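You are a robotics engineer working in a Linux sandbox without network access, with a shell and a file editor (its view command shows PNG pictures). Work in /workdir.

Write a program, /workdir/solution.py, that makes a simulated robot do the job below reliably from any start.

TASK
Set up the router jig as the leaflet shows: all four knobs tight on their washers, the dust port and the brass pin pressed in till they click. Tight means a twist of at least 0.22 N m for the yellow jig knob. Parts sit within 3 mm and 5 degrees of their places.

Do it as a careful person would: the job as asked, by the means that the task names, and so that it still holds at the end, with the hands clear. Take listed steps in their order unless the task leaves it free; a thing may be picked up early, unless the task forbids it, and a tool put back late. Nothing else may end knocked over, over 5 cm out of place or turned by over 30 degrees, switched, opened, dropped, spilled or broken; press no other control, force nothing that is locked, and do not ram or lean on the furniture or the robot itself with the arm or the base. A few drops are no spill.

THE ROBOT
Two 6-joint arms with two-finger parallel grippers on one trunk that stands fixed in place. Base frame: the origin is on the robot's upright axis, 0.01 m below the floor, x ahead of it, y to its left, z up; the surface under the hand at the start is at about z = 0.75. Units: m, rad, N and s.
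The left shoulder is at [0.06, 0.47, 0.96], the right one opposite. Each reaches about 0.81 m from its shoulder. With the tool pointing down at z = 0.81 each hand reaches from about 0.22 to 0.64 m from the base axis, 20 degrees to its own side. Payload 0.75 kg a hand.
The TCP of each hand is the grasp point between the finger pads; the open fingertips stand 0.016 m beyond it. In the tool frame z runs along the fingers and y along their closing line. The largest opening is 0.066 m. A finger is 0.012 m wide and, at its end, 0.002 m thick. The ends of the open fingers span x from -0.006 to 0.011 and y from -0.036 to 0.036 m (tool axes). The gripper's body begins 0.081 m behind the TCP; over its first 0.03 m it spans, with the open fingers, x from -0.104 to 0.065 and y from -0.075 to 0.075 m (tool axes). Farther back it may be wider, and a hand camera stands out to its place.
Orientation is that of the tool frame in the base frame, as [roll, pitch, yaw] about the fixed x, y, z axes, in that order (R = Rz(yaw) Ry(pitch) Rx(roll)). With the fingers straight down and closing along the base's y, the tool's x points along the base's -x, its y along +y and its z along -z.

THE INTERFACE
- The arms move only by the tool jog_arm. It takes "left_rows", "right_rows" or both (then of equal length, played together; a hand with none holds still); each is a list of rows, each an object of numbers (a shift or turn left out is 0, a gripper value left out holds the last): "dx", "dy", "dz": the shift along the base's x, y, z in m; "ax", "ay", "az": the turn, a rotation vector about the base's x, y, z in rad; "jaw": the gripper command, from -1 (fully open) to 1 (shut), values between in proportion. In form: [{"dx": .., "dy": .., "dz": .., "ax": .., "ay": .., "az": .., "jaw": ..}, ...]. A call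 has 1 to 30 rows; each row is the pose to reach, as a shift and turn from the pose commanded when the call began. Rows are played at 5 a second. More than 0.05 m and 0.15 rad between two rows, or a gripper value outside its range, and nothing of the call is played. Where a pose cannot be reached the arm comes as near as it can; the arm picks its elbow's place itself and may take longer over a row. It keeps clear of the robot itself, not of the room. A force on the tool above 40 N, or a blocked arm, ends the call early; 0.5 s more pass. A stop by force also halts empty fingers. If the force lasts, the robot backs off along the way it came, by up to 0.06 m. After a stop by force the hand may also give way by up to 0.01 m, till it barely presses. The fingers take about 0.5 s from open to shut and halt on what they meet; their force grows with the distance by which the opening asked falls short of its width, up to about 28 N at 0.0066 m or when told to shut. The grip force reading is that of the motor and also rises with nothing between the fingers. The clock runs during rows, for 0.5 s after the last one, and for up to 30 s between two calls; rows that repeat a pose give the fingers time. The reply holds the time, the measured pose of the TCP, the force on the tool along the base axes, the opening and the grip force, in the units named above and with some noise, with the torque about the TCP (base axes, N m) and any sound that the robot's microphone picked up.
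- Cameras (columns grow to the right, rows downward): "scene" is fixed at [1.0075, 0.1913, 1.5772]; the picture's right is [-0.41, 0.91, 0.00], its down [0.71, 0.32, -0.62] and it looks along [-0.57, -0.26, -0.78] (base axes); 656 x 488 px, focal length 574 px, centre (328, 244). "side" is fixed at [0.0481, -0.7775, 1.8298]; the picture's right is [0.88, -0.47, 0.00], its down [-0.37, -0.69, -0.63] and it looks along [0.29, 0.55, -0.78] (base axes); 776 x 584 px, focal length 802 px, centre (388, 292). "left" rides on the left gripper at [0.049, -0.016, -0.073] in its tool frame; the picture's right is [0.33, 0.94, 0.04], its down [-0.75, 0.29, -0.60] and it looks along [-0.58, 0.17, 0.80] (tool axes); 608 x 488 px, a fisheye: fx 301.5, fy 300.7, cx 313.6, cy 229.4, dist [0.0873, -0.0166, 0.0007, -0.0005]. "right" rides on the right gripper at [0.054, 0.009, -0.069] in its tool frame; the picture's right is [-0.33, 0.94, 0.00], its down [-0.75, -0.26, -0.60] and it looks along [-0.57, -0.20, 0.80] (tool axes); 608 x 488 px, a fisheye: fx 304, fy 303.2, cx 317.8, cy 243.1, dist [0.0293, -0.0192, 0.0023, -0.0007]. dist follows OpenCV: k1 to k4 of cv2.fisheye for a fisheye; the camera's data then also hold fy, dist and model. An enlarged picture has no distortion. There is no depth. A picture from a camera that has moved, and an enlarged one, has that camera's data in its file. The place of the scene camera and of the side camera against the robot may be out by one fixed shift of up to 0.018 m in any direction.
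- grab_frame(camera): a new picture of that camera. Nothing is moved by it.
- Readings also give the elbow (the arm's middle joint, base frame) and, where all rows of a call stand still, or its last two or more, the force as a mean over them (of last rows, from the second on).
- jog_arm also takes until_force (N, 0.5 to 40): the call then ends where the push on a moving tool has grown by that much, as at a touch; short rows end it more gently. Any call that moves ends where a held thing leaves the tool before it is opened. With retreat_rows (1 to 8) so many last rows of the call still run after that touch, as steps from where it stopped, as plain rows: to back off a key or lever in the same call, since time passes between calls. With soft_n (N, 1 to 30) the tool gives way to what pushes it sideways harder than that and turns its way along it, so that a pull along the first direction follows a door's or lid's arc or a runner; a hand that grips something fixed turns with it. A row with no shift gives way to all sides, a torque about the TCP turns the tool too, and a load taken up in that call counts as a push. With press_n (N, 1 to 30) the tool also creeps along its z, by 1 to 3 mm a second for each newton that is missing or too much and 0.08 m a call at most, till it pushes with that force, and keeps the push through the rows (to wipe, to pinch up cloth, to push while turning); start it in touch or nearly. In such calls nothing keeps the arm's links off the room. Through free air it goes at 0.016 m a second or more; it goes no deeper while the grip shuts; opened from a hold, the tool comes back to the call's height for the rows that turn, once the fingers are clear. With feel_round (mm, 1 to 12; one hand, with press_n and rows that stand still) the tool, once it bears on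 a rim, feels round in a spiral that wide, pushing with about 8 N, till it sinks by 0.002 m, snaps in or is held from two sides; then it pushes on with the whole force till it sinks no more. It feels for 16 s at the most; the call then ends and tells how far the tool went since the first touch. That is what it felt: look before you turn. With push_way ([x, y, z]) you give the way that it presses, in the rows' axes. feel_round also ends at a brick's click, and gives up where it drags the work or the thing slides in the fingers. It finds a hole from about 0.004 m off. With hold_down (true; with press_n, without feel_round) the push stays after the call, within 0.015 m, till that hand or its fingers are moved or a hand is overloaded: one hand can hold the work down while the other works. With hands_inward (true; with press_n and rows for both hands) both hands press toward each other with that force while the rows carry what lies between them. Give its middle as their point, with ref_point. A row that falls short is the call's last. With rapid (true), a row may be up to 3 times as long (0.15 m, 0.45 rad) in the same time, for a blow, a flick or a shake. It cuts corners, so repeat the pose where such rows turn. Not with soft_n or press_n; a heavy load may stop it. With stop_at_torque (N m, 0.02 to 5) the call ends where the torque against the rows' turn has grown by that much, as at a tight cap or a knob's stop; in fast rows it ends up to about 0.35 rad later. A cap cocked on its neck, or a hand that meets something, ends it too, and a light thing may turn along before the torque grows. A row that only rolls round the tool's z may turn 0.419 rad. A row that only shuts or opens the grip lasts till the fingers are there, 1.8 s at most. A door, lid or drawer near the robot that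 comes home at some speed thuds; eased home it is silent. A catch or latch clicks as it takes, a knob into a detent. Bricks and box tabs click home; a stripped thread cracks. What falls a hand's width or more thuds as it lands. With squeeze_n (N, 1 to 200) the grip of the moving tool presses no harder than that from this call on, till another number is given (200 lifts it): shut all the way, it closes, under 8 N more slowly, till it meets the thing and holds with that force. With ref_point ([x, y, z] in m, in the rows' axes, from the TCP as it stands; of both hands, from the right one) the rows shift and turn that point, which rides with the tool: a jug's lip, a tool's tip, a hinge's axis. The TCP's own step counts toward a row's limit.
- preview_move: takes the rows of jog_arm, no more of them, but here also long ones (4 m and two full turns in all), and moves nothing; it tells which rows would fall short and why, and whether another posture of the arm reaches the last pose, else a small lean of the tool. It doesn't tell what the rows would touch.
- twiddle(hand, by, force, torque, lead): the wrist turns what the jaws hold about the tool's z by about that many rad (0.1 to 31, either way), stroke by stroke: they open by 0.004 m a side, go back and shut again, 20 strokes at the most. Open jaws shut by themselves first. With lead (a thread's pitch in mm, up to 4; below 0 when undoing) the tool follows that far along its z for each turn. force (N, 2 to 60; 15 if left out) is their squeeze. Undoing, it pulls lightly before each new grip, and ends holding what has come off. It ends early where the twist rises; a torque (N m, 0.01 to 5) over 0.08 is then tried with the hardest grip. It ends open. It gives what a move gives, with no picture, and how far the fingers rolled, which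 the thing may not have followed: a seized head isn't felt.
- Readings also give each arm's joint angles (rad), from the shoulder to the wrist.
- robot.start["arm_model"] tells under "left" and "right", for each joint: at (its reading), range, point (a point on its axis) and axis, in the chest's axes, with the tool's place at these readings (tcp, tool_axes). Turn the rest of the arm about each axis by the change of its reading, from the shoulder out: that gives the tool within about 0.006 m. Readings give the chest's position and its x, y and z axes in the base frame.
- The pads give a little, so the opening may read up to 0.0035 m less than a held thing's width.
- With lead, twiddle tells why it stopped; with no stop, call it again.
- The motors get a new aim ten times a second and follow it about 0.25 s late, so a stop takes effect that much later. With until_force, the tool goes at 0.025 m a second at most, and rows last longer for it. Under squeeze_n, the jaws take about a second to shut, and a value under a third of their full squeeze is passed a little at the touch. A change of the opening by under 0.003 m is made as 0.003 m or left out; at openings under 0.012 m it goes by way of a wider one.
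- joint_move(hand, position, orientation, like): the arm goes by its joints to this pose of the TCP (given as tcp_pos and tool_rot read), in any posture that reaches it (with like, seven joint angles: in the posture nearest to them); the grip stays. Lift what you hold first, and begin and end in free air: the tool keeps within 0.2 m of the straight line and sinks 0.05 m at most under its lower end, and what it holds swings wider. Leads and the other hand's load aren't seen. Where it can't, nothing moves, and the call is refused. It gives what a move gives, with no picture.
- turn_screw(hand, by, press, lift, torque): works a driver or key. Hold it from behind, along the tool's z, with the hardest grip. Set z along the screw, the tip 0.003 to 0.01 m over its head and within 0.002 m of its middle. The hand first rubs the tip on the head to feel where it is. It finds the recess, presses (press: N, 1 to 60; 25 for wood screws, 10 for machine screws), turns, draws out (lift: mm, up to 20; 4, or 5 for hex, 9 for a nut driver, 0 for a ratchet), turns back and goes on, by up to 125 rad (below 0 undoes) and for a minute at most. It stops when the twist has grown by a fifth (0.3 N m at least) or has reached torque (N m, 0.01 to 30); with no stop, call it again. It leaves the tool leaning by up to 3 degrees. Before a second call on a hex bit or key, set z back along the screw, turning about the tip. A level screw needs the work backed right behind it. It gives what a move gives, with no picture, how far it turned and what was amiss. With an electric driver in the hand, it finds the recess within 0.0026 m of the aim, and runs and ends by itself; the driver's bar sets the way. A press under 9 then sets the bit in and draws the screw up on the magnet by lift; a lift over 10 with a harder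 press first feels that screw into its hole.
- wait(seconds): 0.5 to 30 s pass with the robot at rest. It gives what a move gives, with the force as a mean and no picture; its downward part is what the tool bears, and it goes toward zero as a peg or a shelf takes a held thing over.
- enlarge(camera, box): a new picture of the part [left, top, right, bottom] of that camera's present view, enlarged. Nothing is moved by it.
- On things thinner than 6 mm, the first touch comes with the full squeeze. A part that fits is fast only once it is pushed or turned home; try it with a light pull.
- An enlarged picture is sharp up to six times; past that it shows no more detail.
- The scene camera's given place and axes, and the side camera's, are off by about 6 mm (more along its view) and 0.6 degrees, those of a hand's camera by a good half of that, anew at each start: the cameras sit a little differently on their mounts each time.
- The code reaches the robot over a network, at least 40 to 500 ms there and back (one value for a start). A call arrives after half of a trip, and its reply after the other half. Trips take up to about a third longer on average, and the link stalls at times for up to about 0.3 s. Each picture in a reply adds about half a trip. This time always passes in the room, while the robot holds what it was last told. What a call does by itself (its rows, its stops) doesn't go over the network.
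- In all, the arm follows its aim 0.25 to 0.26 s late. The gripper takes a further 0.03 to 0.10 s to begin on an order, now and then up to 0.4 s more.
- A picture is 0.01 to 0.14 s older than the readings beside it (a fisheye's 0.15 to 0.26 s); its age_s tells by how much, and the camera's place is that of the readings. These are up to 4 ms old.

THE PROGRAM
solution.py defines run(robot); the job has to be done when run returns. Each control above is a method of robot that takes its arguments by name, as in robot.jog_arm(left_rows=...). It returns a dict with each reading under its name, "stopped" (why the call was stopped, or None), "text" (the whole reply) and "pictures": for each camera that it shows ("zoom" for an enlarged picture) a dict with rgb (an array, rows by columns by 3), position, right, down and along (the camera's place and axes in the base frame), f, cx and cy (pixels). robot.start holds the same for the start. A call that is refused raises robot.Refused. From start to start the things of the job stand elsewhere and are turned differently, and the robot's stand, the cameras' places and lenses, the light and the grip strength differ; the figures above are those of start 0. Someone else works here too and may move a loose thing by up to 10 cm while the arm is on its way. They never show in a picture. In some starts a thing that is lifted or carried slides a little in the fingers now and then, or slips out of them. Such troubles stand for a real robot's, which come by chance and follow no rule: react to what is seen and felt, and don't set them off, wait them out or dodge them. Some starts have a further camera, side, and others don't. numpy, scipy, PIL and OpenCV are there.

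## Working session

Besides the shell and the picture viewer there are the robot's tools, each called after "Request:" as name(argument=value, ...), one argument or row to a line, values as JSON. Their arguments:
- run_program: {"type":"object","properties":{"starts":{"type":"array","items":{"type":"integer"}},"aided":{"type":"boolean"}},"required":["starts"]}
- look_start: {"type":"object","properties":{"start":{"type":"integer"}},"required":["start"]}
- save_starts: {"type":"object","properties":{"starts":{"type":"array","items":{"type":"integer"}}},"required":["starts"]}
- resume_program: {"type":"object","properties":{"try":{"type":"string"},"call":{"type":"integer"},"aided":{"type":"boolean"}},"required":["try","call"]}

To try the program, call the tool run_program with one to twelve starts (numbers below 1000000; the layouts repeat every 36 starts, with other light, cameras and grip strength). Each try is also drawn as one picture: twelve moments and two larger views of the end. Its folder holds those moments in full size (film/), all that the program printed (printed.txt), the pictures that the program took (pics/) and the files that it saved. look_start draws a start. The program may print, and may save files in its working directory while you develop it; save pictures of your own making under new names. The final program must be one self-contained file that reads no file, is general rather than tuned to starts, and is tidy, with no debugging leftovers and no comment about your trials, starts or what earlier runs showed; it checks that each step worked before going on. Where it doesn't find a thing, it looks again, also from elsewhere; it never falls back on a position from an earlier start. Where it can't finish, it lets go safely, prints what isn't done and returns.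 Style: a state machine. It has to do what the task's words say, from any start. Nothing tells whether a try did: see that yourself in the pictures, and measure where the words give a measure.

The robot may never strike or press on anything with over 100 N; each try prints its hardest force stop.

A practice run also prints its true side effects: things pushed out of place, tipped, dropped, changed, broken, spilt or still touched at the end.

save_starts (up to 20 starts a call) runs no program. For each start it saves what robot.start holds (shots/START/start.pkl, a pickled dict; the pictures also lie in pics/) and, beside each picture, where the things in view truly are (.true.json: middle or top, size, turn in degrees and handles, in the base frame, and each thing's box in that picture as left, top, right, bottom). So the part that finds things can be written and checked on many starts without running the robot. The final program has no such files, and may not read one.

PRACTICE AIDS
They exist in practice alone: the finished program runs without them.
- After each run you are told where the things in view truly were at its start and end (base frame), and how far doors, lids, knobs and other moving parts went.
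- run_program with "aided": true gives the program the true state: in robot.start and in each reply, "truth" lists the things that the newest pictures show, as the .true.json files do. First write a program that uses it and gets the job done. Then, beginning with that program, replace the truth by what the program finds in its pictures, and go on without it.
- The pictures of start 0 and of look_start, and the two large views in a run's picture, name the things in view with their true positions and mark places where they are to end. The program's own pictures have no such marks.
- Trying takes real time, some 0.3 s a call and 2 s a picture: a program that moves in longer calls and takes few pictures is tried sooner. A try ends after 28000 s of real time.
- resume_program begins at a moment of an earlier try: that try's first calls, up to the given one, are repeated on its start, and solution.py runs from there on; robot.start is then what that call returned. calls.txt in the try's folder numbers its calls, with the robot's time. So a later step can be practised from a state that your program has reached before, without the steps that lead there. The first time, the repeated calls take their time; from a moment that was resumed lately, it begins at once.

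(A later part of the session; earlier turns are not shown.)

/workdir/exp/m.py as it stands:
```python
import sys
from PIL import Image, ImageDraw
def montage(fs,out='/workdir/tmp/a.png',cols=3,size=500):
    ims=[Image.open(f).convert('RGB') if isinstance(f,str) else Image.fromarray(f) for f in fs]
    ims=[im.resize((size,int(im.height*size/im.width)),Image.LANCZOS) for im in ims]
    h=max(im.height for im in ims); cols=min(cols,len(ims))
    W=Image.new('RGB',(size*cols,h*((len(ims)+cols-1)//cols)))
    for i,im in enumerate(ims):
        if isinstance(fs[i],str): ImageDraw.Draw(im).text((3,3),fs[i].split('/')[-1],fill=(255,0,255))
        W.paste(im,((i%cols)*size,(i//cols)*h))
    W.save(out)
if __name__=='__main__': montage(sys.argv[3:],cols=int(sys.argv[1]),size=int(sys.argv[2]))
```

```bash
cd /workdir && cat src/j_plan.py src/k_drag.py
```

```text
# ---------------------------------------------------------------- choosing grasps and places

HOP = 6.0
FINGER_GAPS = ((5.5 * MM, 0.0), (2.8 * MM, 2.0))


def alike(T, sides):
    """The poses that differ from T only by a turn that leaves the part looking the same."""
    return T @ flat((0, 0, 0), np.arange(sides) * 2 * np.pi / sides)


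def settled(kind, T):
    """A round part that lies on its side is turned so that its x points up."""
    if kind.sides == ROUND and abs(T[2, 2]) < 0.97:
        return T @ flat((0, 0, 0), heading(T[2, :2]))
    return T


def tool_costs(arm, tools, width, relief, rise=0.0, most_lean=58 * DEG):
    """How awkward each tool pose is, infinite where it can't be taken, and the opening to come with."""
    shape, tools = tools.shape[:-2], tools.reshape(-1, 4, 4)
    costs, openings = np.full(len(tools), np.inf), np.zeros(len(tools))
    wrists = lengths(tools[:, :3, 3] - tools[:, :3, 2] * WRIST - arm.chain.shoulder)
    index = np.flatnonzero((-tools[:, 2, 2] >= np.cos(most_lean)) & (np.abs(tools[:, 2, 1]) < 0.3) & (wrists < 0.61))
    q = arm.joints(np.array([tools[index], shifted(tools[index], EZ * (rise + 8 * MM))]))
    margin = np.minimum(q - LOWEST, HIGHEST - q).min((0, 2))
    index, q, margin = index[margin > 0], q[0, margin > 0], margin[margin > 0]
    base = (1.5 * (1 - tools[index, 2, 2] ** 2) + 6 * np.abs(tools[index, 2, 1]) + 3 * np.exp(-margin / 0.07)
            + 0.1 * np.abs(q[:, 3]) + 0.05 * np.abs(q[:, 5]))
    for gap, extra in FINGER_GAPS:
        opening = min(width + 2 * gap, WIDEST)
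        todo = costs[index] > base + extra
        room = relief.room(tools[index[todo]], opening)
        cost = np.where(room > -2 * MM, base[todo] + extra + np.maximum(-room, 0) / MM, np.inf)
        better = cost < costs[index[todo]]
        costs[index[todo][better]], openings[index[todo][better]] = cost[better], opening
    return costs.reshape(shape), openings.reshape(shape)


@dataclass
class Move:
    """A grasp of one arm on a part, with the part's pose as it will be in the shut fingers."""
    cost: float
    arm: Arm
    T: np.ndarray
    grasp: np.ndarray
    opening: float
    width: float


class Planner:
    """Finds how a part gets to its seat, or out of the way, with as few put-downs as can be."""

    def __init__(self, site, arms, part, seat=None, keep_off=()):
        self.site, self.arms, self.part, self.seat, self.kind = site, arms, part, seat, part.kind
        self.keep_off = list(keep_off)
        self.relief = site.relief(without=[part])
        self.grasps, self.widths, self.extra = grasps_of(self.kind, site.scale)

    def costs(self, arm, poses, grasps=None, **limits):
        """The costs and the openings by pose and grasp."""
        tools = poses[..., None, :, :] @ (self.grasps if grasps is None else grasps)
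        costs, openings = tool_costs(arm, tools, self.widths.max(), self.relief, **limits)
        return costs + (self.extra if grasps is None else 0), openings

    def seating(self, arm, grasps=None):
        goals = alike(self.site.goal(self.seat), self.kind.sides)
        if self.kind is KNOB:
            goals = alike(self.site.goal(self.seat), ROUND)
            tops = shifted(goals, EZ * self.seat.depth * self.site.unit)
            costs, openings = self.costs(arm, tops, grasps, most_lean=4 * DEG)
            if grasps is not None:
                costs += 0.3 * np.nan_to_num(arm.chain.side * arm.joints(tops[:, None] @ grasps)[..., 5] + np.pi)
            return goals, (costs, openings)
        return goals, self.costs(arm, goals, grasps, rise=self.seat.depth * self.site.unit)

    def rests(self):
        """Free level places on the board, each as a group of equal poses, and their costs."""
        site, kind, shape = self.site, self.kind, self.site.shape(self.kind)
        upright, rest = kind.lies[0][2, 2] > 0.9, lying(shape, kind.lies[0], np.zeros(3))
        turns = 1 if upright and kind.sides > 1 else 24 if kind is FENCE else 12
        step = 0.015 if kind is FENCE else 0.025 if turns == 1 else 0.035
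        x, y, yaw = lattice(np.arange(-0.39, 0.391, step), np.arange(-0.135, 0.14, step), np.arange(turns) / turns).T
        poses = site.board @ flat(np.c_[x, y, 0 * x] * site.scale, yaw * 2 * np.pi) @ rest
        probes = shape.points[::max(1, len(shape.points) // 80)]
        core = apply(poses, site.middle(kind, np.eye(4)) * 0.3 + probes * (0.7 if kind is FENCE else 1.0))
        level_ = site.board[2, 3]
        inside = (np.abs(apply(inv(site.board), core.reshape(-1, 3))[:, :2]) < np.array([412, 157]) * site.unit).all(1)
        poses = poses[inside.reshape(core.shape[:2]).all(1)]
        points = apply(poses, probes)
        banned = Relief(0, self.keep_off)
        free = [(self.relief.height(points, gap).max(1) < level_ + MM) & (banned.height(points, gap).max(1) == 0)
                for gap in (8, 20)]
        costs = (1.5 * ~free[1] + 2 * lengths(poses[:, :2, 3] - self.part.T[:2, 3]))[free[0]]
        poses = poses[free[0]]
        if len(poses) > 500:
            chosen = np.random.default_rng(self.part.failures).permutation(len(poses))[:500]
            poses, costs = poses[chosen], costs[chosen]
        return poses[:, None] @ alike(np.eye(4), ROUND if turns == 1 else 1), costs

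    def onward(self):
        """What is left to pay from each resting place, and from each arm's each grasp if it is put down."""
        poses, place_costs = self.rests
        if not len(poses):
            return place_costs, [np.full(len(self.grasps), np.inf) for _ in self.arms]
        tables = [self.costs(arm, poses)[0].min(1) for arm in self.arms]
        direct = [self.seating(arm)[1][0].min(0) for arm in self.arms] if self.seat else None
        left, by_grasp = place_costs, direct
        for _ in range(3 if self.seat else 1):
            if self.seat:
                left = place_costs + HOP + np.min([(t + g).min(1) for t, g in zip(tables, by_grasp)], axis=0)
            via = [(table + left[:, None]).min(0) for table in tables]
            by_grasp = np.minimum(direct, via) if self.seat else via
        return left, via

    def picks(self, T):
        """The ways to take the part up from T, the best first."""
        poses = alike(settled(self.kind, T), self.kind.sides)
        if self.kind.sides == 1:
            middle = self.site.middle(self.kind, T)
            poses = np.array([turned(T, spin(T[:3, 0], angle * DEG), middle) for angle in (0, -6, 6, -11, 11)])
        starts = [self.costs(arm, poses) for arm in self.arms]
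        rests = [self.seating(arm)[1][0].min(0) if self.seat else np.inf for arm in self.arms]
        if min((costs + rest).min() for (costs, _), rest in zip(starts, rests)) > HOP + 2:
            rests = [np.minimum(rest, via) for rest, via in zip(rests, self.onward[1])]
        moves = []
        for arm, (costs, openings), rest in zip(self.arms, starts, rests):
            totals = costs + rest
            for v, g in zip(*np.unravel_index(np.argsort(totals, axis=None)[:40], totals.shape)):
                if np.isfinite(totals[v, g]):
                    moves.append(Move(totals[v, g], arm, poses[v], self.grasps[g], openings[v, g], self.widths[g]))
        return sorted(moves, key=lambda move: move.cost)

    def destination(self, arm, grasp, allow_seat=True):
        """Where to take the part that is held so: its pose, the opening to leave with, and whether it is the seat."""
        best = (np.inf, None, None, False)
        if self.seat and allow_seat:
            goals, (costs, openings) = self.seating(arm, grasp[None])
            best = (costs.min(), goals[costs.argmin()], openings.flat[costs.argmin()], True)
        if best[0] > HOP + 2 and len(self.rests[0]):
            poses = self.rests[0]
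            costs, openings = self.costs(arm, poses, grasp[None])
            costs = costs[..., 0] + np.minimum(self.onward[0], 60 + self.rests[1])[:, None]
            k = np.unravel_index(costs.argmin(), costs.shape)
            best = min(best, (costs[k], poses[k], openings[k][0], False), key=lambda option: option[0])
        return best[1:] if np.isfinite(best[0]) else None

# ---------------------------------------------------------------- planning how to draw the base within reach

EASY_REACH = 0.565
LEEWAY = {PIN: (0, 0.11), FENCE: (0.12, 0), PORT: (0, 0.11), COMB: (0.1, 0), WASHER: (0, 0.06), KNOB: (0, 0)}
GYRATION = 0.11
PULL_STEP = 0.0125


def in_frames(places, points):
    """The points' x and y in each of the level frames given by x, y and yaw."""
    dx, dy = np.moveaxis(points[:, :2] - places[..., None, :2], -1, 0)
    cos, sin = np.cos(places[..., 2:]), np.sin(places[..., 2:])
    return np.stack([cos * dx + sin * dy, cos * dy - sin * dx], -1)


def overreach(site, arms, places, seat):
    """How far a seat lies beyond easy reach with the base at these places.

    A leaning hand gains some reach: along the base for the long parts, any way for the round ones."""
    along, around = LEEWAY[seat.kind]
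    shoulders = in_frames(places, np.array([arm.chain.shoulder for arm in arms]))
    offsets = np.maximum(np.abs(shoulders - np.array(seat.spot[:2]) * site.unit) - [along, 0], 0)
    return np.maximum(lengths(offsets).min(-1) - around - EASY_REACH, 0)


def place_of(T):
    return np.array([T[0, 3], T[1, 3], heading(T[:, 0])])


def dragged(places, stud, shifts):
    """Where the base gets to when one of its studs is drawn by a small shift."""
    lever = (spin(EZ, places[..., 2]) @ np.r_[stud, 0])[..., :2]
    across = lever[..., ::-1] * [-1, 1]
    turn = (across * shifts).sum(-1, keepdims=True) / (GYRATION ** 2 + stud @ stud)
    return places + np.concatenate([shifts - turn * across, turn], -1)


@dataclass
class Pull:
    """One pull at a stud: the base's places on the way."""
    seat: Seat
    places: np.ndarray


class Mover:
    """Finds a few pulls at the studs that bring the seats within reach, and the parts that are in the way."""

    def __init__(self, site, arms, urgent, fixed=()):
        self.site, self.arms, self.urgent = site, arms, urgent
        self.half = site.shape(BASE).corners.max(0)[:2]
        self.start = place_of(site.base)
        self.things = [apply(p.T, site.shape(p.kind).points[::len(site.shape(p.kind).points) // 40 + 1]) for p in site.loose]
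        self.things += site.clouds()[:2]
        self.tolls = np.array([1000 if p in fixed else 12 if p.kind is FENCE else 2.5 for p in site.loose] + [1000] * 2)
        self.margins = np.minimum(self.gaps(self.start) - 2 * MM, 0.012)
        self.overhang_limit = np.maximum(self.overhang(self.start) + 3 * MM, 0.008)

    def gaps(self, places):
        return np.stack([(np.abs(in_frames(places, points)) - self.half).max(-1).min(-1) for points in self.things], -1)

    def overhang(self, places):
        corners = apply(inv(self.site.board) @ flat(places * [1, 1, 0], places[..., 2]), self.site.shape(BASE).clouds[0][:4])
        extent = np.concatenate([corners[..., :2], -corners[..., :2]], -1).max(-2)
        return extent - np.tile(self.site.shape(BOARD).corners.max(0)[:2], 2)

    def shortfall(self, places):
        return sum(overreach(self.site, self.arms, places, seat) * (500 if seat in self.urgent else 8)
                   for seat in self.site.seats if not seat.done)

    def grips(self, seat, places):
        """The best arm and tool poses for holding this stud through these places; None if there are none."""
        site, relief = self.site, self.site.relief(without=[BASE])
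        while seat.under and not seat.under.part:
            seat = Seat(seat.kind, (*seat.spot[:2], seat.under.spot[2]), 0, seat.under.under)
        point = np.add(seat.spot, (0, 0, 4)) * site.unit
        grasps = np.concatenate([pinches(point, spin(EZ, yaw * DEG), np.arange(-50, 51, 10) * DEG) for yaw in range(0, 180, 15)])
        tools = flat(np.c_[places[:, :2], np.full(len(places), site.base[2, 3])], places[:, 2])[:, None] @ grasps
        options = []
        for arm in self.arms:
            first = tool_costs(arm, tools[0], 0.014, relief, rise=0.015)[0]
            last = tool_costs(arm, tools[-1], 0.014, Relief(0, [PLATFORM]), rise=0.015)[0]
            costs = np.where(np.abs(arm.joints(tools[0]) - arm.joints(tools[-1])).max(1) < 1.5, first + last, np.inf)
            options.append((costs.min(), arm, tools[:, costs.argmin()]))
        cost, arm, tools = min(options, key=lambda option: option[0])
        return (arm, tools) if np.isfinite(cost) else None

    def plan(self):
        """The pulls, and the parts that have to go before them."""
        site = self.site
        studs = [s for s in site.seats if s.kind is KNOB and not s.part]
        ways = np.array([level(angle * DEG)[:2] for angle in range(0, 360, 15)]) * PULL_STEP
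        shoulders = np.array([arm.chain.shoulder for arm in self.arms])
        beam = [(0.0, [], self.start, np.zeros(len(self.things), bool))]
        best = (self.shortfall(self.start) - 1, [], beam[0][3])
        for _ in range(3):
            spent, histories, starts, hits = (np.array(c) if k != 1 else c for k, c in enumerate(zip(*beam)))
            found = []
            for seat in studs:
                if not histories[0] and not self.grips(seat, starts):
                    continue
                stud, trail = np.array(seat.spot[:2]) * site.unit, [np.repeat(starts[:, None], len(ways), 1)]
                for _ in range(8):
                    trail.append(dragged(trail[-1], stud, ways))
                trail = np.stack(trail, 2)
                hit = np.logical_or.accumulate(self.gaps(trail) < self.margins, axis=2) | hits[:, None, None]
                held = np.maximum.accumulate(lengths(in_frames(trail, shoulders) - stud), axis=2).min(-1) < 0.7
                fair = held & np.logical_and.accumulate((self.overhang(trail) <= self.overhang_limit).all(-1), axis=2)
                cost = spent[:, None, None] + 1 + 0.012 * seat.spot[2] + 5 * PULL_STEP * np.arange(9)
                total = np.where(fair, cost + hit @ self.tolls + self.shortfall(trail), np.inf)[..., 1:]
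                for b, w, n in zip(*np.unravel_index(np.argsort(total, axis=None)[:300], total.shape)):
                    pulls = histories[b] + [Pull(seat, trail[b, w, :n + 2])]
                    found.append((total[b, w, n], cost[b, 0, n + 1], pulls, trail[b, w, n + 1], hit[b, w, n + 1]))
            distinct = {}
            for option in sorted(found, key=lambda option: option[0]):
                if option[0] < 900:
                    distinct.setdefault(tuple(np.round(option[3] / [0.025, 0.025, 0.15])), option)
            options = list(distinct.values())[:24]
            if not options:
                break
            best = min(best, (options[0][0], options[0][2], options[0][4]), key=lambda option: option[0])
            beam = [option[1:] for option in options]
        return best[1], [part for part, hit in zip(site.loose, best[2]) if hit]

    def swept(self, pulls):
        """The room that the base takes up during these pulls."""
        corners = lattice(*[(-h - 0.015, h + 0.015) for h in self.half], (1,))
        return [apply(flat(place * [1, 1, 0], place[2]), corners) for pull in pulls for place in pull.places]
```

```bash
cd /workdir && cat src/l_hands.py
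```

```text
# ---------------------------------------------------------------- looking round

SHOWN = 0.55
ON_TABLE = doubt([6 * MM, 6 * MM, 3 * MM], [0.08, 0.08, 0.15])
IN_HAND = doubt(3 * MM, 0.1)
LEVEL = doubt([5 * MM, 5 * MM, 2 * MM], [0.003, 0.003, 0.03])
STEADY = doubt([1.5 * MM, 1.5 * MM, 0.7 * MM], [0.002, 0.002, 0.005])


def park(arm, relief):
    travel(arm, pose(arm.chain.shoulder + [0.27, -0.04 * arm.chain.side, 0.1], DOWN), relief, opening=WIDEST)


def face(arm, targets, distance, relief, variety=0):
    """Takes the hand's camera to where it shows the targets; each variety gives another such place."""
    tools, shown = viewpoints(arm, targets, [distance], relief)
    if not len(tools):
        raise Setback(f"the {arm.name} camera can't get there")
    steepness = unit((tools @ arm.mount)[:, :3, 3] - targets.mean(0))[:, 2]
    costs = 0.15 * np.abs(arm.joints(tools) - arm.reading).max(1) - 6 * shown - 4 * steepness
    costs += np.random.default_rng(variety).random(len(costs)) * min(variety, 2)
    travel(arm, tools[costs.argmin()], relief, opening=WIDEST)


def patch(centre, half):
    return centre + lattice(*[np.linspace(-half, half, 5)] * 2, (0,))


def tour(arm, targets, relief, count):
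    """Poses that show the targets from postures as unlike as can be, in a short order."""
    tools, shown = viewpoints(arm, targets, [0.2, 0.27, 0.35], relief)
    tools = tools[shown > 0.75 * shown.max(initial=0)]
    joints, chosen, order = arm.joints(tools) * [3, 3, 3, 1.5, 1.5, 1], [], []
    for _ in range(min(count, len(tools))):
        chosen.append(np.min([lengths(joints - q) for q in [joints.mean(0), *joints[chosen]]], axis=0).argmax())
    while chosen:
        order.append(min(chosen, key=lambda k: norm(joints[k] - joints[order[-1]]) if order else joints[k, 5]))
        chosen.remove(order[-1])
    return tools[order]


class Eyes:
    """The working arm, what it holds, and what its camera tells of the site."""

    def __init__(self, arms, site):
        self.arms, self.site = arms, site
        self.arm = None
        self.part = self.grasp = None
        self.base = site.base

    def use(self, arm):
        """Makes this the working arm; the other one goes out of its way."""
        if self.arm not in (None, arm):
            park(self.arm, self.site.relief())
        self.arm = arm

    def nearest_arm(self, point):
        return min(self.arms, key=lambda arm: norm(arm.chain.shoulder - point) - 0.04 * (arm is self.arm))

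    @property
    def held_pose(self):
        return self.arm.tool @ inv(self.grasp)

    def in_the_way(self, without=()):
        """What may hide something from the working arm's camera."""
        solids = self.site.solids([*without, self.part])
        if self.part and self.part not in without:
            solids += self.site.shape(self.part.kind).solids.at(self.held_pose, 1.5 * MM)
        return solids

    def turns(self, kind, T, angles):
        return [turned(T, spin(EZ, angle * DEG), self.site.middle(kind, T)) for angle in angles]

    def see(self, kind, guesses, radius, prior, without=(), view=None):
        """Where a part that is expected near one of the guesses is; None if it doesn't show there."""
        shape, hiding = self.site.shape(kind), self.in_the_way(without)
        view = view or self.arm.look(apply(guesses[0], shape.points), radius + 3 * MM)
        fit = match(shape, guesses, view, prior, radius, hiding)
        if kind is FENCE and not self.part:
            fit = best_of([fit, refine(shape, self.turns(kind, fit.T, [180])[0], [view], prior, 7, hiding)])
        return fit.T if fit.support > SHOWN and fit.points > 25 else None

    def see_held(self, view=None):
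        """Measures how the part lies in the fingers."""
        tool, kind = self.arm.tool, self.part.kind
        if self.arm.width < 4 * MM:
            raise Setback(f"the {kind.name} is no longer in the fingers")
        guesses = [turned(self.held_pose, spin(tool[:3, 1], angle * DEG), apply(tool, PAD_CENTRE))
                   for angle in (0, -4, 4, -10, 10, -20, 20, -35, 35, -50, 50)]
        T = self.see(kind, guesses, 8 * MM, IN_HAND, [self.part], view)
        if T is None:
            raise Setback(f"the {kind.name} doesn't show in the fingers")
        self.grasp = inv(T) @ tool

    def on_the_jig(self):
        return self.in_the_way([BASE] + [seat for seat in self.site.seats if seat.kind.sides == 1])

    def see_base(self, radius=0.01):
        """Measures the base anew, as the working arm has it now."""
        site = self.site
        view = self.arm.look(apply(site.base, site.shape(BASE).points), radius)
        guesses = self.turns(BASE, site.base, np.array([0, -1, 1, -2, 2, -3, 3]) * radius * 150)
        fit = match(site.jig(), guesses, view, LEVEL, radius, self.on_the_jig())
        if fit.support < SHOWN or fit.points < 25:
            raise Setback("the base is not where it was")
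        self.base = refine(site.jig(), fit.T, [view], LEVEL, 7, self.on_the_jig()).T
        site.set_base(self.base)

    def find_base_again(self):
        targets = apply(self.site.base, self.site.shape(BASE).inner)
        self.use(self.nearest_arm(targets.mean(0)))
        for variety in range(3):
            face(self.arm, targets[::7], 0.3, self.site.relief(), variety)
            if variety:
                fit = find_base([self.arm.look()], self.site.base[:3, 3] - EZ * BASE_HEIGHT * MM, self.site.scale)
                if fit.support > 0.4:
                    self.site.set_base(fit.T)
            try:
                return self.see_base(0.035)
            except Setback:
                continue
        raise Setback("the base can't be found")

    def gauge(self, seat):
        """Measures the held part and the jig around it in one picture; gives the part's offset from its seat."""
        view = self.arm.look(apply(self.held_pose, self.site.shape(seat.kind).points), 0.03)
        self.see_held(view)
        fit = refine(self.site.jig(), self.base, [view], STEADY, 20, self.on_the_jig())
        if fit.support > SHOWN:
            self.base = fit.T
            self.site.set_base(fit.T)
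        return self.offset(seat, self.held_pose)

    def offset(self, seat, T):
        return apply(inv(self.base), T[:3, 3]) - np.array(seat.spot) * self.site.unit

    def identify(self, kind, T):
        """Takes a close look at what may be a part; gives its pose, or None."""
        site, shape = self.site, self.site.shape(kind)
        view, hiding = self.arm.look(apply(T, shape.points), 0.018), self.in_the_way()
        spot = np.r_[site.middle(kind, T)[:2], site.board[2, 3]]
        fit = Fit(T)
        for lie in kind.lies:
            span = 360 // kind.sides if abs(lie[2, 2]) > 0.99 else 360
            guesses = (self.turns(kind, T, (0, 180)) if kind.sides == 1
                       else lying(shape, spin(EZ, np.arange(0, span, 15) * DEG) @ lie, spot))
            fit = best_of([fit, locate(shape, guesses, view, ON_TABLE, 0.014, hiding, tries=5)])
            if fit.support > 0.72:
                break
        fit = best_of([refine(shape, T, [view], ON_TABLE, 12, hiding) for T in self.turns(kind, fit.T, (0, 180))])
        inner = apply(fit.T, shape.inner)
        share = np.mean(view.sees(inner) & ~hiding.hide(view.eye, inner))
        T, height = site.grounded(kind, fit.T, view.eye)
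        sure = fit.support > 0.6 and share > 0.7 and tint_match(kind, shape, fit.T, view, hiding) > 0.35
        return T if sure and abs(height) < 0.012 else None

    def scan(self, spot, variety):
        """Looks for the missing parts around a spot of the table."""
        site = self.site
        self.use(self.nearest_arm(spot))
        face(self.arm, patch(spot, 0.13), 0.34, site.relief(), variety)
        view = self.arm.look(patch(spot, 0.2))
        beyond = [lattice((-0.2, 0.19), (-0.7, 0.7), (0.83, 0.875)), lattice((-0.2, 0.2), (-0.9, 0.9), (spot[2],))]
        for kind in (FENCE, COMB, KNOB, WASHER, PORT, PIN):
            if not site.missing(kind):
                continue
            known = beyond + site.clouds([BASE] if variety else [])
            for score, T in candidates(kind, site.shape(kind), view, spot, 0.19, kind.lies[:1 + 3 * variety],
                                       site.missing(kind) + 1 + variety, known):
                T = self.identify(kind, T) if site.missing(kind) and score > 0.17 / (1 + variety) else None
                if T is not None and (site.solids().gap(apply(T, site.shape(kind).inner)) < 0).mean() < 0.15:
                    site.loose.append(Part(kind, T))
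                    site.tread(kind, T)


# ---------------------------------------------------------------- handling the parts

HOVER = 0.03
LEAD = 1.25 * MM
TWIST = 0.3
KNOB_OPENING = 0.058


class Hands(Eyes):
    """What the arms can do on the site."""

    def go(self, goal, opening=None):
        load = apply(inv(self.grasp), self.site.shape(self.part.kind).points) if self.part else None
        travel(self.arm, goal, self.site.relief(without=[self.part]), load, opening)

    def rise(self, height=HOVER):
        self.arm.glide(raised(self.arm, self.arm.tool, height), 7 * MM)

    def lower_to(self, goal):
        arm = self.arm
        arm.glide(shifted(goal, EZ * 12 * MM))
        arm.trim(shifted(goal, EZ * 12 * MM), PAD_CENTRE, 1.0 * MM, 3)
        arm.glide(goal, 4 * MM)
        arm.trim(goal, PAD_CENTRE, 0.8 * MM, 4)

    def approach(self, part, move):
        """Goes over the part and looks at it; gives how it has to be moved from the plan to where it is seen."""
        self.use(move.arm)
        self.go(raised(move.arm, move.T @ move.grasp, HOVER), move.opening)
        T = self.see(part.kind, self.turns(part.kind, part.T, (0, -12, 12, -25, 25)), 0.012, ON_TABLE, [part])
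        if T is None:
            self.site.loose.remove(part)
            raise Setback(f"the {part.kind.name} is not where it was")
        change, part.T = T @ inv(part.T), self.site.grounded(part.kind, T, T[:3, 3] + EZ, [part])[0]
        return change

    def take(self, part, move, change):
        arm, site = self.arm, self.site
        self.lower_to(change @ move.T @ move.grasp)
        arm.grip(0)
        if not -5.5 * MM < arm.width - move.width < 7 * MM:
            arm.grip(move.opening)
            raise Setback(f"the fingers missed the {part.kind.name}")
        self.part, self.grasp = part, inv(change @ move.T) @ arm.tool
        points = apply(part.T, site.shape(part.kind).points)
        self.rise(max(HOVER, site.relief([part]).height(points).max() - points[:, 2].min() + 0.012))
        self.see_held()

    def release(self, opening):
        part, self.part.T = self.part, self.held_pose
        self.arm.grip(opening)
        self.part = None
        return part

    def put(self, T, opening):
        """Sets the held part down on the board."""
        arm = self.arm
        self.go(raised(arm, T @ self.grasp, 0.02))
        self.see_held()
        arm.glide(shifted(T @ self.grasp, EZ * 8 * MM))
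        arm.glide(shifted(T @ self.grasp, -EZ * 2 * MM), 3 * MM)
        if self.held_pose[2, 3] > T[2, 3] + 6 * MM:
            raise Setback(f"something is under the {self.part.kind.name}")
        self.release(opening).T = T
        self.rise()

    def insert(self, seat, goal):
        """Brings the held part onto its guide, and down it as far as it slides."""
        arm, site = self.arm, self.site
        on_base, depth = inv(site.base) @ goal, seat.depth * site.unit
        tip = EZ * site.shape(seat.kind).corners[:, 2].min()

        def over(height):
            return shifted(self.base @ on_base @ self.grasp, EZ * height)

        self.go(raised(arm, goal @ self.grasp, depth + 0.018))
        self.see_held()
        self.see_base()
        for _ in range(5):
            arm.glide(over(depth + 8 * MM), 4 * MM)
            self.gauge(seat)
            arm.trim(over(depth + 3.5 * MM), apply(inv(self.grasp), tip), 0.5 * MM, 10)
            arm.glide(over(depth - 6 * MM), 3 * MM)
            offset = self.gauge(seat)
            if offset[2] > depth - 3.5 * MM and norm(offset[:2]) < MM:
                arm.glide(over(depth - 6 * MM), 3 * MM)
                offset = self.gauge(seat)
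            if offset[2] < depth - 2.8 * MM and norm(offset[:2]) < 1.6 * MM:
                break
        else:
            raise Setback(f"the {seat.kind.name} doesn't go onto its place")
        if seat.kind in (FENCE, COMB, WASHER):
            for _ in range(3):
                arm.glide(over(-1.5 * MM), 3 * MM)
                if self.gauge(seat)[2] < 1.5 * MM:
                    break

    def press(self, seat):
        """Pushes the held part home; tells whether it clicked."""
        for force in (8, 14, 20, 26, 30):
            self.arm.jog(np.zeros((12, 6)), press_n=force, push_way=[0, 0, -1])
            clicked = "click" in self.arm.reply["text"]
            self.gauge(seat)
            if clicked:
                break
        self.arm.relax()
        return clicked

    def inspect(self, seat, T):
        """Looks at a part that was let go near T; gives its pose."""
        self.see_base()
        return self.see(seat.kind, self.turns(seat.kind, T, (0, 15, 30, 45) if seat.kind is KNOB else (0,)),
                        6 * MM, IN_HAND, [seat, seat.under, BASE])

    def regrip(self, seat):
        """Takes the knob on its stud with the wrist wound back for a long stroke."""
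        arm, part = self.arm, seat.part
        grasp = pinches(EZ * 11 * self.site.unit, np.eye(3), [0.0], on_axis=True)[0]
        while arm.chain.side * arm.reading[5] > LOWEST[5] + 0.6:
            arm.roll(-min(arm.chain.side * arm.reading[5] - LOWEST[5] - 0.5, 3.8), 0.135)
        T = self.inspect(seat, part.T)
        if T is None:
            raise Setback("the knob doesn't show on its stud")
        part.T = T
        tools = alike(flat(T[:3, 3], heading(T[:, 0])), 6) @ grasp
        wound = arm.chain.side * arm.joints(tools)[:, 5]
        goal = tools[np.where(wound > LOWEST[5], wound, np.inf).argmin()]
        arm.glide(goal, 4 * MM)
        arm.trim(goal, PAD_CENTRE * [0, 1, 1], 0.6 * MM, 6)
        arm.grip(0)
        if not -4 * MM < arm.width - KNOB.grips[0].width * self.site.unit < 2 * MM:
            raise Setback("the fingers missed the knob")

    def stroke(self, seat):
        """Turns the gripped knob as far as the wrist goes, slowly near the washer; tells whether it met a stop."""
        arm, part = self.arm, seat.part
        free = (self.offset(seat, part.T)[2] - 1.2 * MM) / LEAD * 2 * np.pi
        grasp, stopped = inv(part.T) @ arm.tool, False
        while not stopped and arm.chain.side * arm.reading[5] < HIGHEST[5] - 0.15:
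            angle, pace = (min(free, 3.8), 0.135) if free > 0.5 else (1.15, 0.04)
            angle = min(angle, HIGHEST[5] - arm.chain.side * arm.reading[5])
            stopped, free = not arm.roll(angle, pace, stop_at_torque=TWIST), free - angle
        part.T = arm.tool @ inv(grasp)
        return stopped

    def pull(self, arm, tools):
        """Draws the base along by a stud."""
        self.use(arm)
        on_base = inv(self.site.base) @ tools
        self.go(raised(arm, tools[0], 0.045), 0.025)
        self.see_base()
        self.lower_to(self.base @ on_base[0])
        arm.grip(0)
        if not 3 * MM < arm.width < 12 * MM:
            raise Setback("the fingers missed the stud")
        grasp = inv(self.site.base) @ arm.tool
        arm.haul(self.site.base @ on_base[1:] @ inv(on_base[0]) @ grasp)
        self.site.set_base(arm.tool @ inv(grasp))
        arm.grip(0.025)
        self.rise(0.045)
        self.find_base_again()
```

```bash
cd /workdir && cat src/m_job.py exp/x.py exp/mock.py exp/dev.py
```

```text
# ---------------------------------------------------------------- the job as a state machine

WORK_CENTRE = np.array([0.5, 0.0, 0.75])
PARTS = (PIN, FENCE, PORT, COMB, WASHER, KNOB)

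State = enum.Enum("State", "CALIBRATE SEARCH CHOOSE PULL TAKE CARRY PRESS TIGHTEN CHECK RECOVER FINISH END")


class Job:
    """Each state has a method of its name that does one step, checks it and returns the next state."""

    def __init__(self, robot):
        self.robot = robot
        self.arms = [Arm(robot, "left"), Arm(robot, "right")]
        self.site = self.hands = None
        self.seat = self.planner = self.move = self.grips = None
        self.opening = WIDEST
        self.last_seen = None
        self.stuck = []
        self.pulls = self.searches = self.setbacks = 0

    def run(self):
        state = State.CALIBRATE
        for steps in itertools.count():
            try:
                state = getattr(self, state.name.lower())()
            except (Setback, self.robot.Refused) as trouble:
                print(f"Setback in {state.name}: {trouble}")
                state = State.RECOVER
            if state is State.END:
                return
            if steps > 500:
                state = State.FINISH

    @property
    def relief(self):
        return self.site.relief() if self.site else Relief(0.87, [PLATFORM] + backdrop(flat([0.61, 0, WORK_CENTRE[2]])))

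    def calibrate(self):
        """Finds the base and the board, and by pictures of the base how each arm and camera truly stands."""
        calibration, relief, overviews = Calibration(self.arms), self.relief, []
        for arm in self.arms:
            park(arm, relief)
        for arm in self.arms:
            views, fingers = [], []
            for x, y in ((-0.06, 0.36), (0.0, 0.12), (-0.1, 0.0)):
                face(arm, patch(WORK_CENTRE + [x, -y * arm.chain.side, 0], 0.15), 0.38, relief, self.setbacks)
                views.append(arm.look())
                fingers.append(arm.look(apply(arm.tool, np.concatenate(finger_shape(WIDEST).clouds[::2])), 0.01))
            calibration.see_fingers(arm, fingers)
            fit = find_base(views, WORK_CENTRE, calibration.scale)
            if fit.support < 0.7:
                raise Setback(f"the base doesn't show to the {arm.name} camera")
            base = flat(np.r_[fit.T[:2, 3], WORK_CENTRE[2] + BASE_HEIGHT * MM], heading(fit.T[:, 0]))
            shape = shape_of(BASE, calibration.scale)
            for tool in tour(arm, apply(base, shape.inner[::7]), relief, 10):
                travel(arm, tool, relief)
                calibration.see_base(arm.look(apply(base, shape.points), 0.035), base)
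            park(arm, relief)
            overviews += views
        base = calibration.solve()
        overviews = [view.source[0].view(*view.source[1:]) for view in overviews]
        board = find_board(overviews, base, calibration.scale, shape.solids.at(base, 2 * MM))
        if board.support < 0.35:
            raise Setback("the parts board doesn't show")
        self.site = Site(calibration.scale, board.T, base)
        self.hands = Hands(self.arms, self.site)
        return State.SEARCH

    def search(self):
        """Looks the table over, each time from elsewhere, till all parts are accounted for."""
        site = self.site
        for variety in range(3):
            across = (-0.1, 0.1) if variety != 1 else (-0.16, 0.0, 0.16)
            spots = list(apply(site.board, lattice(np.linspace(-0.36, 0.36, 4 + variety % 2), across, (0,))))
            if self.last_seen is None:
                spots.sort(key=lambda spot: spot[1])
            else:
                here = np.r_[self.last_seen[:2], site.board[2, 3]]
                spots = sorted(spots + [here], key=lambda spot: norm(spot - here))[:3 + 6 * variety]
            for spot in spots:
                if not any(site.missing(kind) for kind in PARTS):
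                    return State.CHOOSE
                self.hands.scan(spot, variety)
        self.last_seen = None
        self.searches += 1
        return State.CHOOSE

    def plan(self, parts, seat=None, keep_off=()):
        """Settles on the easiest way to take one of the parts to the seat, or out of the way."""
        options = []
        for part in parts:
            planner = Planner(self.site, self.arms, part, seat, keep_off)
            moves = planner.picks(part.T)
            if moves:
                move = moves[min(5 * max(part.failures - 1, 0), len(moves) - 1)]
                options.append((move.cost + 3 * part.failures, planner, move))
        if options:
            _, self.planner, self.move = min(options, key=lambda option: option[0])
        return bool(options)

    def draw_nearer(self, seats):
        """The next state on the way to having these seats within reach; None if there is no use in moving."""
        mover = Mover(self.site, self.arms, seats, self.stuck)
        pulls, parts = mover.plan() if self.pulls < 14 else ([], [])
        if parts and self.plan(parts, keep_off=mover.swept(pulls)):
            return State.TAKE
        if parts:
            self.stuck += parts
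            return State.CHOOSE
        for length in range(len(pulls[0].places) if pulls else 0, 1, -1):
            self.grips = mover.grips(pulls[0].seat, pulls[0].places[:length])
            if self.grips:
                return State.PULL
        return None

    def choose(self):
        """Decides what the next seat needs."""
        site = self.site
        todo = [seat for seat in site.seats if not seat.done]
        if not todo:
            return State.FINISH
        self.seat = seat = todo[0]
        if seat.part:
            return State.TIGHTEN if seat.kind is KNOB else State.CHECK
        parts = [part for part in site.loose if part.kind is seat.kind]
        if not parts:
            return State.SEARCH if self.searches < 2 else State.FINISH
        urgent = [s for s in todo if s.kind in (PIN, FENCE)] or todo
        beyond = [overreach(site, self.arms, place_of(site.base), s) for s in ([seat] if seat.kind is PORT else urgent)]
        state = self.draw_nearer(urgent) if max(beyond) > 0.012 else None
        if state or self.plan(parts, seat):
            return state or State.TAKE
        for part in parts:
            middle = site.middle(part.kind, part.T)
            others = [(lengths(apply(p.T, site.shape(p.kind).points) - middle).min(), p) for p in site.loose if p is not part]
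            for gap, other in sorted(others, key=lambda other: other[0]):
                if gap < 0.1 and self.plan([other], keep_off=[ring(circle(0.11, middle[:2]), 1)]):
                    return State.TAKE
        state = self.draw_nearer(todo)
        if not state:
            site.loose.remove(parts[0])
            self.last_seen = parts[0].T[:3, 3]
            raise Setback(f"there is no way to bring the {seat.kind.name} to its place")
        return state

    def pull(self):
        self.pulls += 1
        self.hands.pull(*self.grips)
        return State.CHOOSE

    def take(self):
        part, move = self.planner.part, self.move
        middle = self.last_seen = self.site.middle(part.kind, part.T)
        part.failures += 1
        change = self.hands.approach(part, move)
        if part.failures < 4 and (norm((apply(change, middle) - middle)[:2]) > 7 * MM or norm(rotvec(change)) > 0.15):
            return State.CHOOSE
        self.hands.take(part, move, change)
        part.failures -= 1
        return State.CARRY

    def carry(self):
        """Takes the held part to its seat, or to a place from which it can be taken better."""
        hands, seat = self.hands, self.seat
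        destination = self.planner.destination(hands.arm, hands.grasp, allow_seat=seat.setbacks % 2 == 0)
        if destination is None:
            raise Setback(f"there is no place for the {hands.part.kind.name}")
        T, self.opening, final = destination
        if not final:
            hands.put(T, self.opening)
            seat.setbacks += seat.setbacks % 2
            return State.CHOOSE
        hands.insert(seat, T)
        if seat.kind in (PIN, PORT):
            return State.PRESS
        self.leave(seat, 0 if seat.kind is KNOB else self.opening)
        return State.TIGHTEN if seat.kind is KNOB else State.CHECK

    def leave(self, seat, opening):
        seat.part = self.hands.release(opening)
        self.site.loose.remove(seat.part)

    def press(self):
        if not self.hands.press(self.seat):
            print(f"no click of the {self.seat.kind.name}")
        self.leave(self.seat, self.opening)
        return State.CHECK

    def tighten(self):
        hands, seat = self.hands, self.seat
        if hands.arm.opening > 0:
            top = self.site.goal(seat)[:3, 3] + EZ * 0.055
            hands.use(min(self.arms, key=lambda arm: norm(arm.chain.shoulder - top)))
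            hands.go(pose(top, DOWN), KNOB_OPENING)
            hands.regrip(seat)
        for _ in range(16):
            stopped = hands.stroke(seat)
            hands.arm.grip(KNOB_OPENING)
            if stopped:
                return State.CHECK
            hands.regrip(seat)
        raise Setback("the knob doesn't get tight")

    def check(self):
        """Looks whether the part sits in its place."""
        hands, seat = self.hands, self.seat
        if norm((hands.arm.tool - self.site.goal(seat))[:3, 3]) < 0.06:
            hands.rise()
        else:
            face(hands.arm, apply(seat.part.T, self.site.shape(seat.kind).inner[::5]), 0.2, self.relief, seat.setbacks)
        T = hands.inspect(seat, seat.part.T)
        if T is not None and norm(hands.offset(seat, T)) < 2 * MM and tilt_of(T) < 4 * DEG:
            seat.done = True
            print(f"The {seat.kind.name} is in its place.")
            return State.CHOOSE
        self.last_seen = seat.part.T[:3, 3]
        if T is None or seat.kind is not KNOB:
            self.site.loose += [] if T is None else [Part(seat.kind, T)]
            seat.part = None
        raise Setback(f"the {seat.kind.name} doesn't sit in its place")

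    def recover(self):
        """Gets clear after a setback, and takes stock."""
        hands, seat = self.hands, self.seat
        self.setbacks += 1
        if seat:
            seat.setbacks += 1
        if self.setbacks > (30 if hands else 3) or (seat and seat.setbacks > 14):
            return State.FINISH
        if not hands:
            return State.CALIBRATE
        if hands.part and hands.arm.width < 4 * MM:
            self.last_seen = hands.held_pose[:3, 3]
            self.site.loose.remove(hands.release(0.02))
        if not hands.part:
            hands.arm.grip(max(hands.arm.opening, hands.arm.width + 0.012))
        hands.rise(0.04)
        if hands.part:
            hands.see_held()
            return State.CARRY
        if seat:
            seat.setbacks += seat.setbacks % 2
        hands.find_base_again()
        return State.SEARCH

    def finish(self):
        """Lets go of what is held, clears the hands away and tells what isn't done."""
        steps = [functools.partial(park, arm, self.relief) for arm in self.arms]
        if self.hands and self.hands.part:
            steps.insert(0, functools.partial(self.hands.put, self.hands.part.T, self.move.opening))
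        for step in steps:
            try:
                step()
            except (Setback, self.robot.Refused) as trouble:
                print(f"Setback in FINISH: {trouble}")
        undone = [seat.kind.name for seat in (self.site.seats if self.site else seats_in_order()) if not seat.done]
        print("Not done: " + ", ".join(undone) if undone else "The jig is set up.")
        return State.END


def run(robot):
    Job(robot).run()


# ---- dev wrapper: logs to log.txt / pickles, overlays to seeNNN.jpg
import pickle, os, time, traceback, builtins
np.set_printoptions(suppress=True,precision=1,linewidth=170)
_LOG=open('log.txt','w',buffering=1); CALLS=[]; VIEWS=[]; CAL={}; NPIC=[0]; NCALL=[0]; _T0=time.time()
def log(*a): builtins.print(*a,file=_LOG)
def print(*a):
    log('>>',*a)
    if 'in its place.' not in str(a[0]): builtins.print(*[str(x)[:110] for x in a])
def pack(v):
    a,p,q,w=v.source
    return (a.name,{**p,'rgb':cv2.imencode('.jpg',p['rgb'],[1,95])[1]},q,w)
def overlay(view,shape,T,hiding):
    NPIC[0]+=1; img=view.rgb.copy()
    for u in view.project(apply(T,visible_outline(shape,T,view,8,hiding)[0])): cv2.circle(img,(int(u[0]*16),int(u[1]*16)),16,(255,0,255),-1,cv2.LINE_AA,4)
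    cv2.imwrite(f'see{NPIC[0]:03d}.jpg',img[...,::-1],[1,70]); return NPIC[0]
def after(owner,name):
    def deco(fn):
        old=getattr(owner,name) if owner else globals()[name]
        def new(*a,**k):
            r=old(*a,**k); fn(r,*a,**k); return r
        setattr(owner,name,new) if owner else globals().__setitem__(name,new)
    return deco
JOB=[None]
def kname(shape): return next((k.name for k in PARTS if JOB[0].site.shape(k) is shape),'jig')
@after(None,'match')
def _(fit,shape,guesses,view,prior,radius,hiding):
    n=overlay(view,shape,fit.T,hiding); d=step_between(guesses[0],fit.T)*1e3
    log(f'   #{n} {kname(shape)} sup={fit.support:.2f} n={fit.points} d={d[:3]} {d[3:].round()}')
    if fit.support<.68: VIEWS.append(('match',pack(view),n,kname(shape),guesses,fit.T,hiding.planes))
@after(None,'tint_match')
def _(r,kind,shape,T,view,hiding):
    n=overlay(view,shape,T,hiding); f=refine(shape,T,[view],ON_TABLE,3,hiding); VIEWS.append(('identify',pack(view),n,kind.name,T,hiding.planes))
    log(f'   #{n} id {kind.name} sup={f.support:.2f} tint={r:.2f} at={T[:3,3]*1e3} tilt={tilt_of(T)/DEG:.0f} h={JOB[0].site.grounded(kind,T,view.eye)[1]*1e3:.1f}')
@after(Eyes,'identify')
def _(r,self,kind,T): log('     ->','yes' if r is not None else 'NO')
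@after(None,'candidates')
def _(r,kind,shape,view,centre,*a):
    if not hasattr(view,'logged'): view.logged=1; VIEWS.append(('scan',pack(view),centre))
    if kind is not BASE: log('   cand',len(VIEWS),kind.name,[round(float(s),2) for s,_ in r])
@after(Eyes,'offset')
def _(r,self,seat,T): log('    offset',r*1e3,'tilt',round(tilt_of(T)*1e3),'F',self.arm.reply[self.arm.name+'_wrist_force'])
@after(Calibration,'solve')
def _(r,self):
    log('cal',self.scale,r[:3,3]*1e3,heading(r[:,0])/DEG,[len(s) for s in self.sightings.values()],len(self.mounts),*[a.errors*1e3 for a in self.arms])
    CAL.update(scale=self.scale,base=r,errors=[a.errors for a in self.arms],sightings=list(self.sightings.values()),mounts=[self.mounts.get(a) for a in self.arms])
@after(None,'find_board')
def _(r,*a): log('board',round(r.support,2),r.T[:3,3]*1e3,heading(r.T[:,0])/DEG); CAL['board']=r.T
@after(Arm,'trim')
def _(r,self,goal,point,tol=0,tries=0):
    if tries>3: log('    trim',(apply(self.tool,point)-apply(goal,point))*1e3,step_between(goal,self.tool)[3:].round(3)*1e3,'call',NCALL[0])
@after(Arm,'jog')
def _(r,self,steps,opening=None,**o):
    R=self.reply; n=self.name; extra=[l for l in R['text'].split('\n') if not l.startswith(('left_','right_','chest','clock'))]
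    CALLS.append((NCALL[0],n,None if self.aim is None else self.aim.copy(),np.array(steps[-1]),self.reading,R[n+'_wrist_force'],R[n+'_moment'],self.width,o,extra))
    if o or not r or opening==0 or 'sound' in R['text']: log(f'    jog{NCALL[0]}',o or '',f'q6={self.reading[5]:.2f} w={self.width*1e3:.1f} g={R[n+"_grasp_force"]}','F',R[n+'_wrist_force'],'M',R[n+'_moment'],extra)
@after(Hands,'pull')
def _(r,self,arm,tools): log('    base now',place_of(self.site.base)*[1e3,1e3,1/DEG])
@after(Mover,'plan')
def _(r,self): log('    mover from',self.start*[1e3,1e3,1/DEG],[(p.seat.spot[:2],(p.places[-1]*[1e3,1e3,1/DEG]).round().tolist()) for p in r[0]],[p.kind.name for p in r[1]])
@after(Job,'plan')
def _(r,self,parts,seat=None,keep_off=()):
    m=self.move; log('    plan',parts[0].kind.name,'seat' if seat else 'park',*([m.arm.name,round(m.cost,1),'at',m.T[:3,3]*1e3,'lean',round(angle_between((m.T@m.grasp)[:3,2],-EZ)/DEG),'open',round(m.opening*1e3)] if r else ['NONE']))
@after(Planner,'destination')
def _(r,self,arm,grasp,**k): log('    dest',*([r[2],r[0][:3,3]*1e3,'lean',round(angle_between((r[0]@grasp)[:3,2],-EZ)/DEG),'cam',round((r[0]@grasp)[2,0],1)] if r else ['NONE']))
def _state(name):
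    old=getattr(Job,name)
    def new(self):
        log(f'{name.upper()} {self.seat.kind.name if self.seat else ""} call={NCALL[0]} real={time.time()-_T0:.0f} cpu={time.process_time():.0f}')
        try: r=old(self)
        except (Setback,self.robot.Refused): raise
        except Exception as e:
            log(traceback.format_exc()); raise Setback('CRASH '+repr(e))
        return State.FINISH if STOP(self,name) and r is not State.END else r
    setattr(Job,name,new)
for _s in State:
    if _s is not State.END: _state(_s.name.lower())
def STOP(job,name): return False
class _Count:
    def __init__(s,r): s.r=r
    def __getattr__(s,n):
        v=getattr(s.r,n)
        if n in('start','Refused'): return v
        NCALL[0]+=1; return v
def run(robot):
    JOB[0]=Job(_Count(robot))
    try: JOB[0].run()
    finally:
        st={k:v for k,v in robot.start.items() if k!='truth'}; st['pictures']={k:{**p,'rgb':None} for k,p in st['pictures'].items()}
        pickle.dump(dict(calls=CALLS,views=VIEWS,start=st,**CAL),open('log.pkl','wb'))
        builtins.print(f'real {time.time()-_T0:.0f} cpu {time.process_time():.0f}')
"kinematic mock: planning dead ends and crashes, no pictures"
exec(open('/workdir/exp/dev.py').read())
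import os
os.makedirs('/tmp/mock',exist_ok=True); os.chdir('/tmp/mock')
class Rob:
    start=pickle.load(open('/workdir/shots/0/start.pkl','rb'))
    class Refused(Exception): pass
def m_follow(self,path,opening=None):
    path=np.array(path); assert not np.isnan(path).any()
    self.reading=path[-1]; self.aim=path[-1]
    if opening is not None: self.opening=self.width=opening
def m_grip(self,o):
    self.opening=o; self.width=o if o>0 else (J.move.width if CUR[0]=='take' else .007 if CUR[0]=='pull' else .034)
def m_roll(self,a,pace,**o):
    self.reading=self.reading+np.eye(6)[5]*a*self.chain.side; ROLL[0]+=a>0
    return not(o and ROLL[0]%6==0)
Arm.follow=m_follow; Arm.grip=m_grip; Arm.roll=m_roll; Arm.relax=lambda s:None
Arm.haul=lambda s,tools:m_follow(s,s.joints(tools))
Eyes.see=lambda s,kind,g,*a,**k:g[0]
Eyes.see_held=lambda s,view=None:None
def sb(s,radius=0): s.base=s.site.base
Eyes.see_base=sb
Eyes.gauge=lambda s,seat:s.offset(seat,s.held_pose)
Hands.press=lambda s,seat:True
Hands.inspect=lambda s,seat,T:(sb(s),s.site.goal(seat))[1]
Eyes.scan=lambda s,spot,v:None
CUR=['']; ROLL=[0]; N={}
for st in State:
    if st is State.END: continue
    def wrap_(name,old):
        def new(self): CUR[0]=name; N[name]=N.get(name,0)+1; return old(self)
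        setattr(Job,name,new)
    wrap_(st.name.lower(),getattr(Job,st.name.lower()))
OUT=[]
import builtins
def print(*a):
    if 'in its place.' not in a[0]: OUT.append(a[0][:90])
seed=int(sys.argv[1])
for s in (map(int,sys.argv[2:]) if len(sys.argv)>2 else range(36)):
    rng=np.random.default_rng(seed*100+s); J=Job(Rob); N.clear(); OUT.clear(); t=time.time()
    for a in J.arms: a.errors[:6]=rng.normal(0,[.012,.012,.02,.04,.04,.04])
    site=truth_site(s,(seed%2,0))
    for p in site.loose:
        p.T=site.grounded(p.kind,p.T,p.T[:3,3]+EZ,[p])[0]; site.tread(p.kind,p.T)
    def cal(self=J):
        for a in J.arms: park(a,J.relief)
        J.site=site; J.hands=Hands(J.arms,site); J.hands.arm=J.arms[0]; return State.CHOOSE
    J.calibrate=cal
    J.run(); builtins.print(s,f"takes={N.get('take')} pulls={N.get('pull')} {time.time()-t:.0f}s",OUT[:3],OUT[-1] if len(OUT)>3 else '',flush=True)
import glob,pickle,sys,time
for _f in sorted(glob.glob('/workdir/src/*.py')): exec(compile(open(_f).read(),_f,'exec'),globals())
sys.path.insert(0,'/workdir/exp')
from m import montage
np.set_printoptions(suppress=True,precision=2,linewidth=170)
TRUTH=pickle.load(open('/workdir/tmp/truth.pkl','rb'))
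def tr(s,name): return [t for t in TRUTH[s%36] if name in t['name']]
def camT(p):
    u,_,vt=np.linalg.svd(np.c_[p['right'],p['down'],p['along']]); return pose(p['position'],u@vt)
def draw(view,items,img=None):
    img=view.rgb.copy() if img is None else img
    for it in items:
        sh,T=it[:2]; col=it[2] if len(it)>2 else (255,0,255)
        pts,_,_=visible_outline(sh,T,view,5)
        for u in view.project(apply(T,pts)): cv2.circle(img,(int(u[0]*16),int(u[1]*16)),16,col,-1,cv2.LINE_AA,4)
    return img
def bundle(make,P,free,obs,iters=3,prior=None,verbose=True):
    "obs: list of [view,T,(hiding)]; P: dict of params; refines P[free] and poses, via edge offsets"
    for it in range(iters):
        sh=make(P); k=len(free); S=np.eye(k)*4; b=np.zeros(k); rms=[]
        alt=[]
        for n in free:
            Q=dict(P);Q[n]+=0.02; alt.append(make(Q))
        for o in obs:
            v=o[0]; f=refine(sh,o[1],[v],doubt(.02,.2),7,hiding=o[2] if len(o)>2 else None); o[1]=T=f.T
            pts,d,w=visible_outline(sh,T,v,3,o[2] if len(o)>2 else None)
            # edge index of each point
            a,bb=sh.edges[:,:3],sh.edges[:,3:6]; ab=bb-a
            t=np.clip(((pts[:,None]-a)*ab).sum(2)/((ab*ab).sum(1)+1e-18),0,1); e=np.linalg.norm(pts[:,None]-a-t[...,None]*ab,axis=2).argmin(1); t=t[np.arange(len(e)),e]
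            W=apply(T,pts);px=v.project(W);nn=v.normals(W,d@T[:3,:3].T)
            off,st=edges_near(v,px,nn,6,1.0); wd=2.5 if it<iters-2 else 1.2
            vo=st*np.exp(-.5*(off/wd)**2); j=vo.argmax(1); r=off[np.arange(len(j)),j]; w=vo.max(1)*w
            J=v.slopes(W,nn,T[:3,3])
            Jp=np.array([((v.project(apply(T,s2.edges[e,:3]*(1-t[:,None])+s2.edges[e,3:6]*t[:,None]))-px)*nn).sum(1)/0.02 for s2 in alt]).T
            A=J.T@(J*w[:,None])+doubt(.05,.5);B=J.T@(Jp*w[:,None]);C=Jp.T@(Jp*w[:,None])
            Ai=np.linalg.inv(A); S+=C-B.T@Ai@B; b+=Jp.T@(w*r)-B.T@Ai@(J.T@(w*r)); rms.append((np.sqrt((w*r*r).sum()/w.sum()),f.support))
        dp=np.linalg.solve(S,b)
        for n,x in zip(free,dp): P[n]+=x
    if verbose: print(np.mean(rms,0),' '.join(f"{n}={P[n]:.2f}({s:.2f})" for n,s in zip(free,np.sqrt(np.diag(np.linalg.inv(S))))))
    return P
def load(run):
    D=pickle.load(open(f'/workdir/runs/{run}/log.pkl','rb'))
    class R: start=D['start']
    arms={n:Arm(R,n) for n in('left','right')}
    for a,e in zip(arms.values(),D['errors']): a.errors=e
    views=[arms[n].view({**p,'rgb':cv2.imdecode(p['rgb'],1)},q,w) for n,p,q,w in D['views']]
    return D,arms,views
KINDS={'pin':PIN,'port':PORT,'fence':FENCE,'comb':COMB,'washer':WASHER,'knob':KNOB}
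def truth_site(s,flip=(0,0)):
    b=tr(s,'base')[0]; bd=tr(s,'board')[0]; sc=bd['size'][0]/.84; z=b['foot_top_z'][0]
    site=Site(sc,flat([*bd['centre'][:2],z],bd['yaw']*DEG),flat([*b['centre'][:2],z+.022*sc],b['yaw']*DEG))
    for n,k in KINDS.items():
        for t in tr(s,n):
            R=spin(EZ,t['yaw']*DEG)
            if k in(PIN,PORT): R=R@spin(EZ,np.pi*flip[0])@k.lies[0]
            T=pose(rotation=R); site.loose.append(Part(k,shifted(T,t['centre']-site.middle(k,T))))
    return site
def dummy_arms():
    class R: start=pickle.load(open('/workdir/shots/0/start.pkl','rb'))
    return [Arm(R,n) for n in('left','right')]
```

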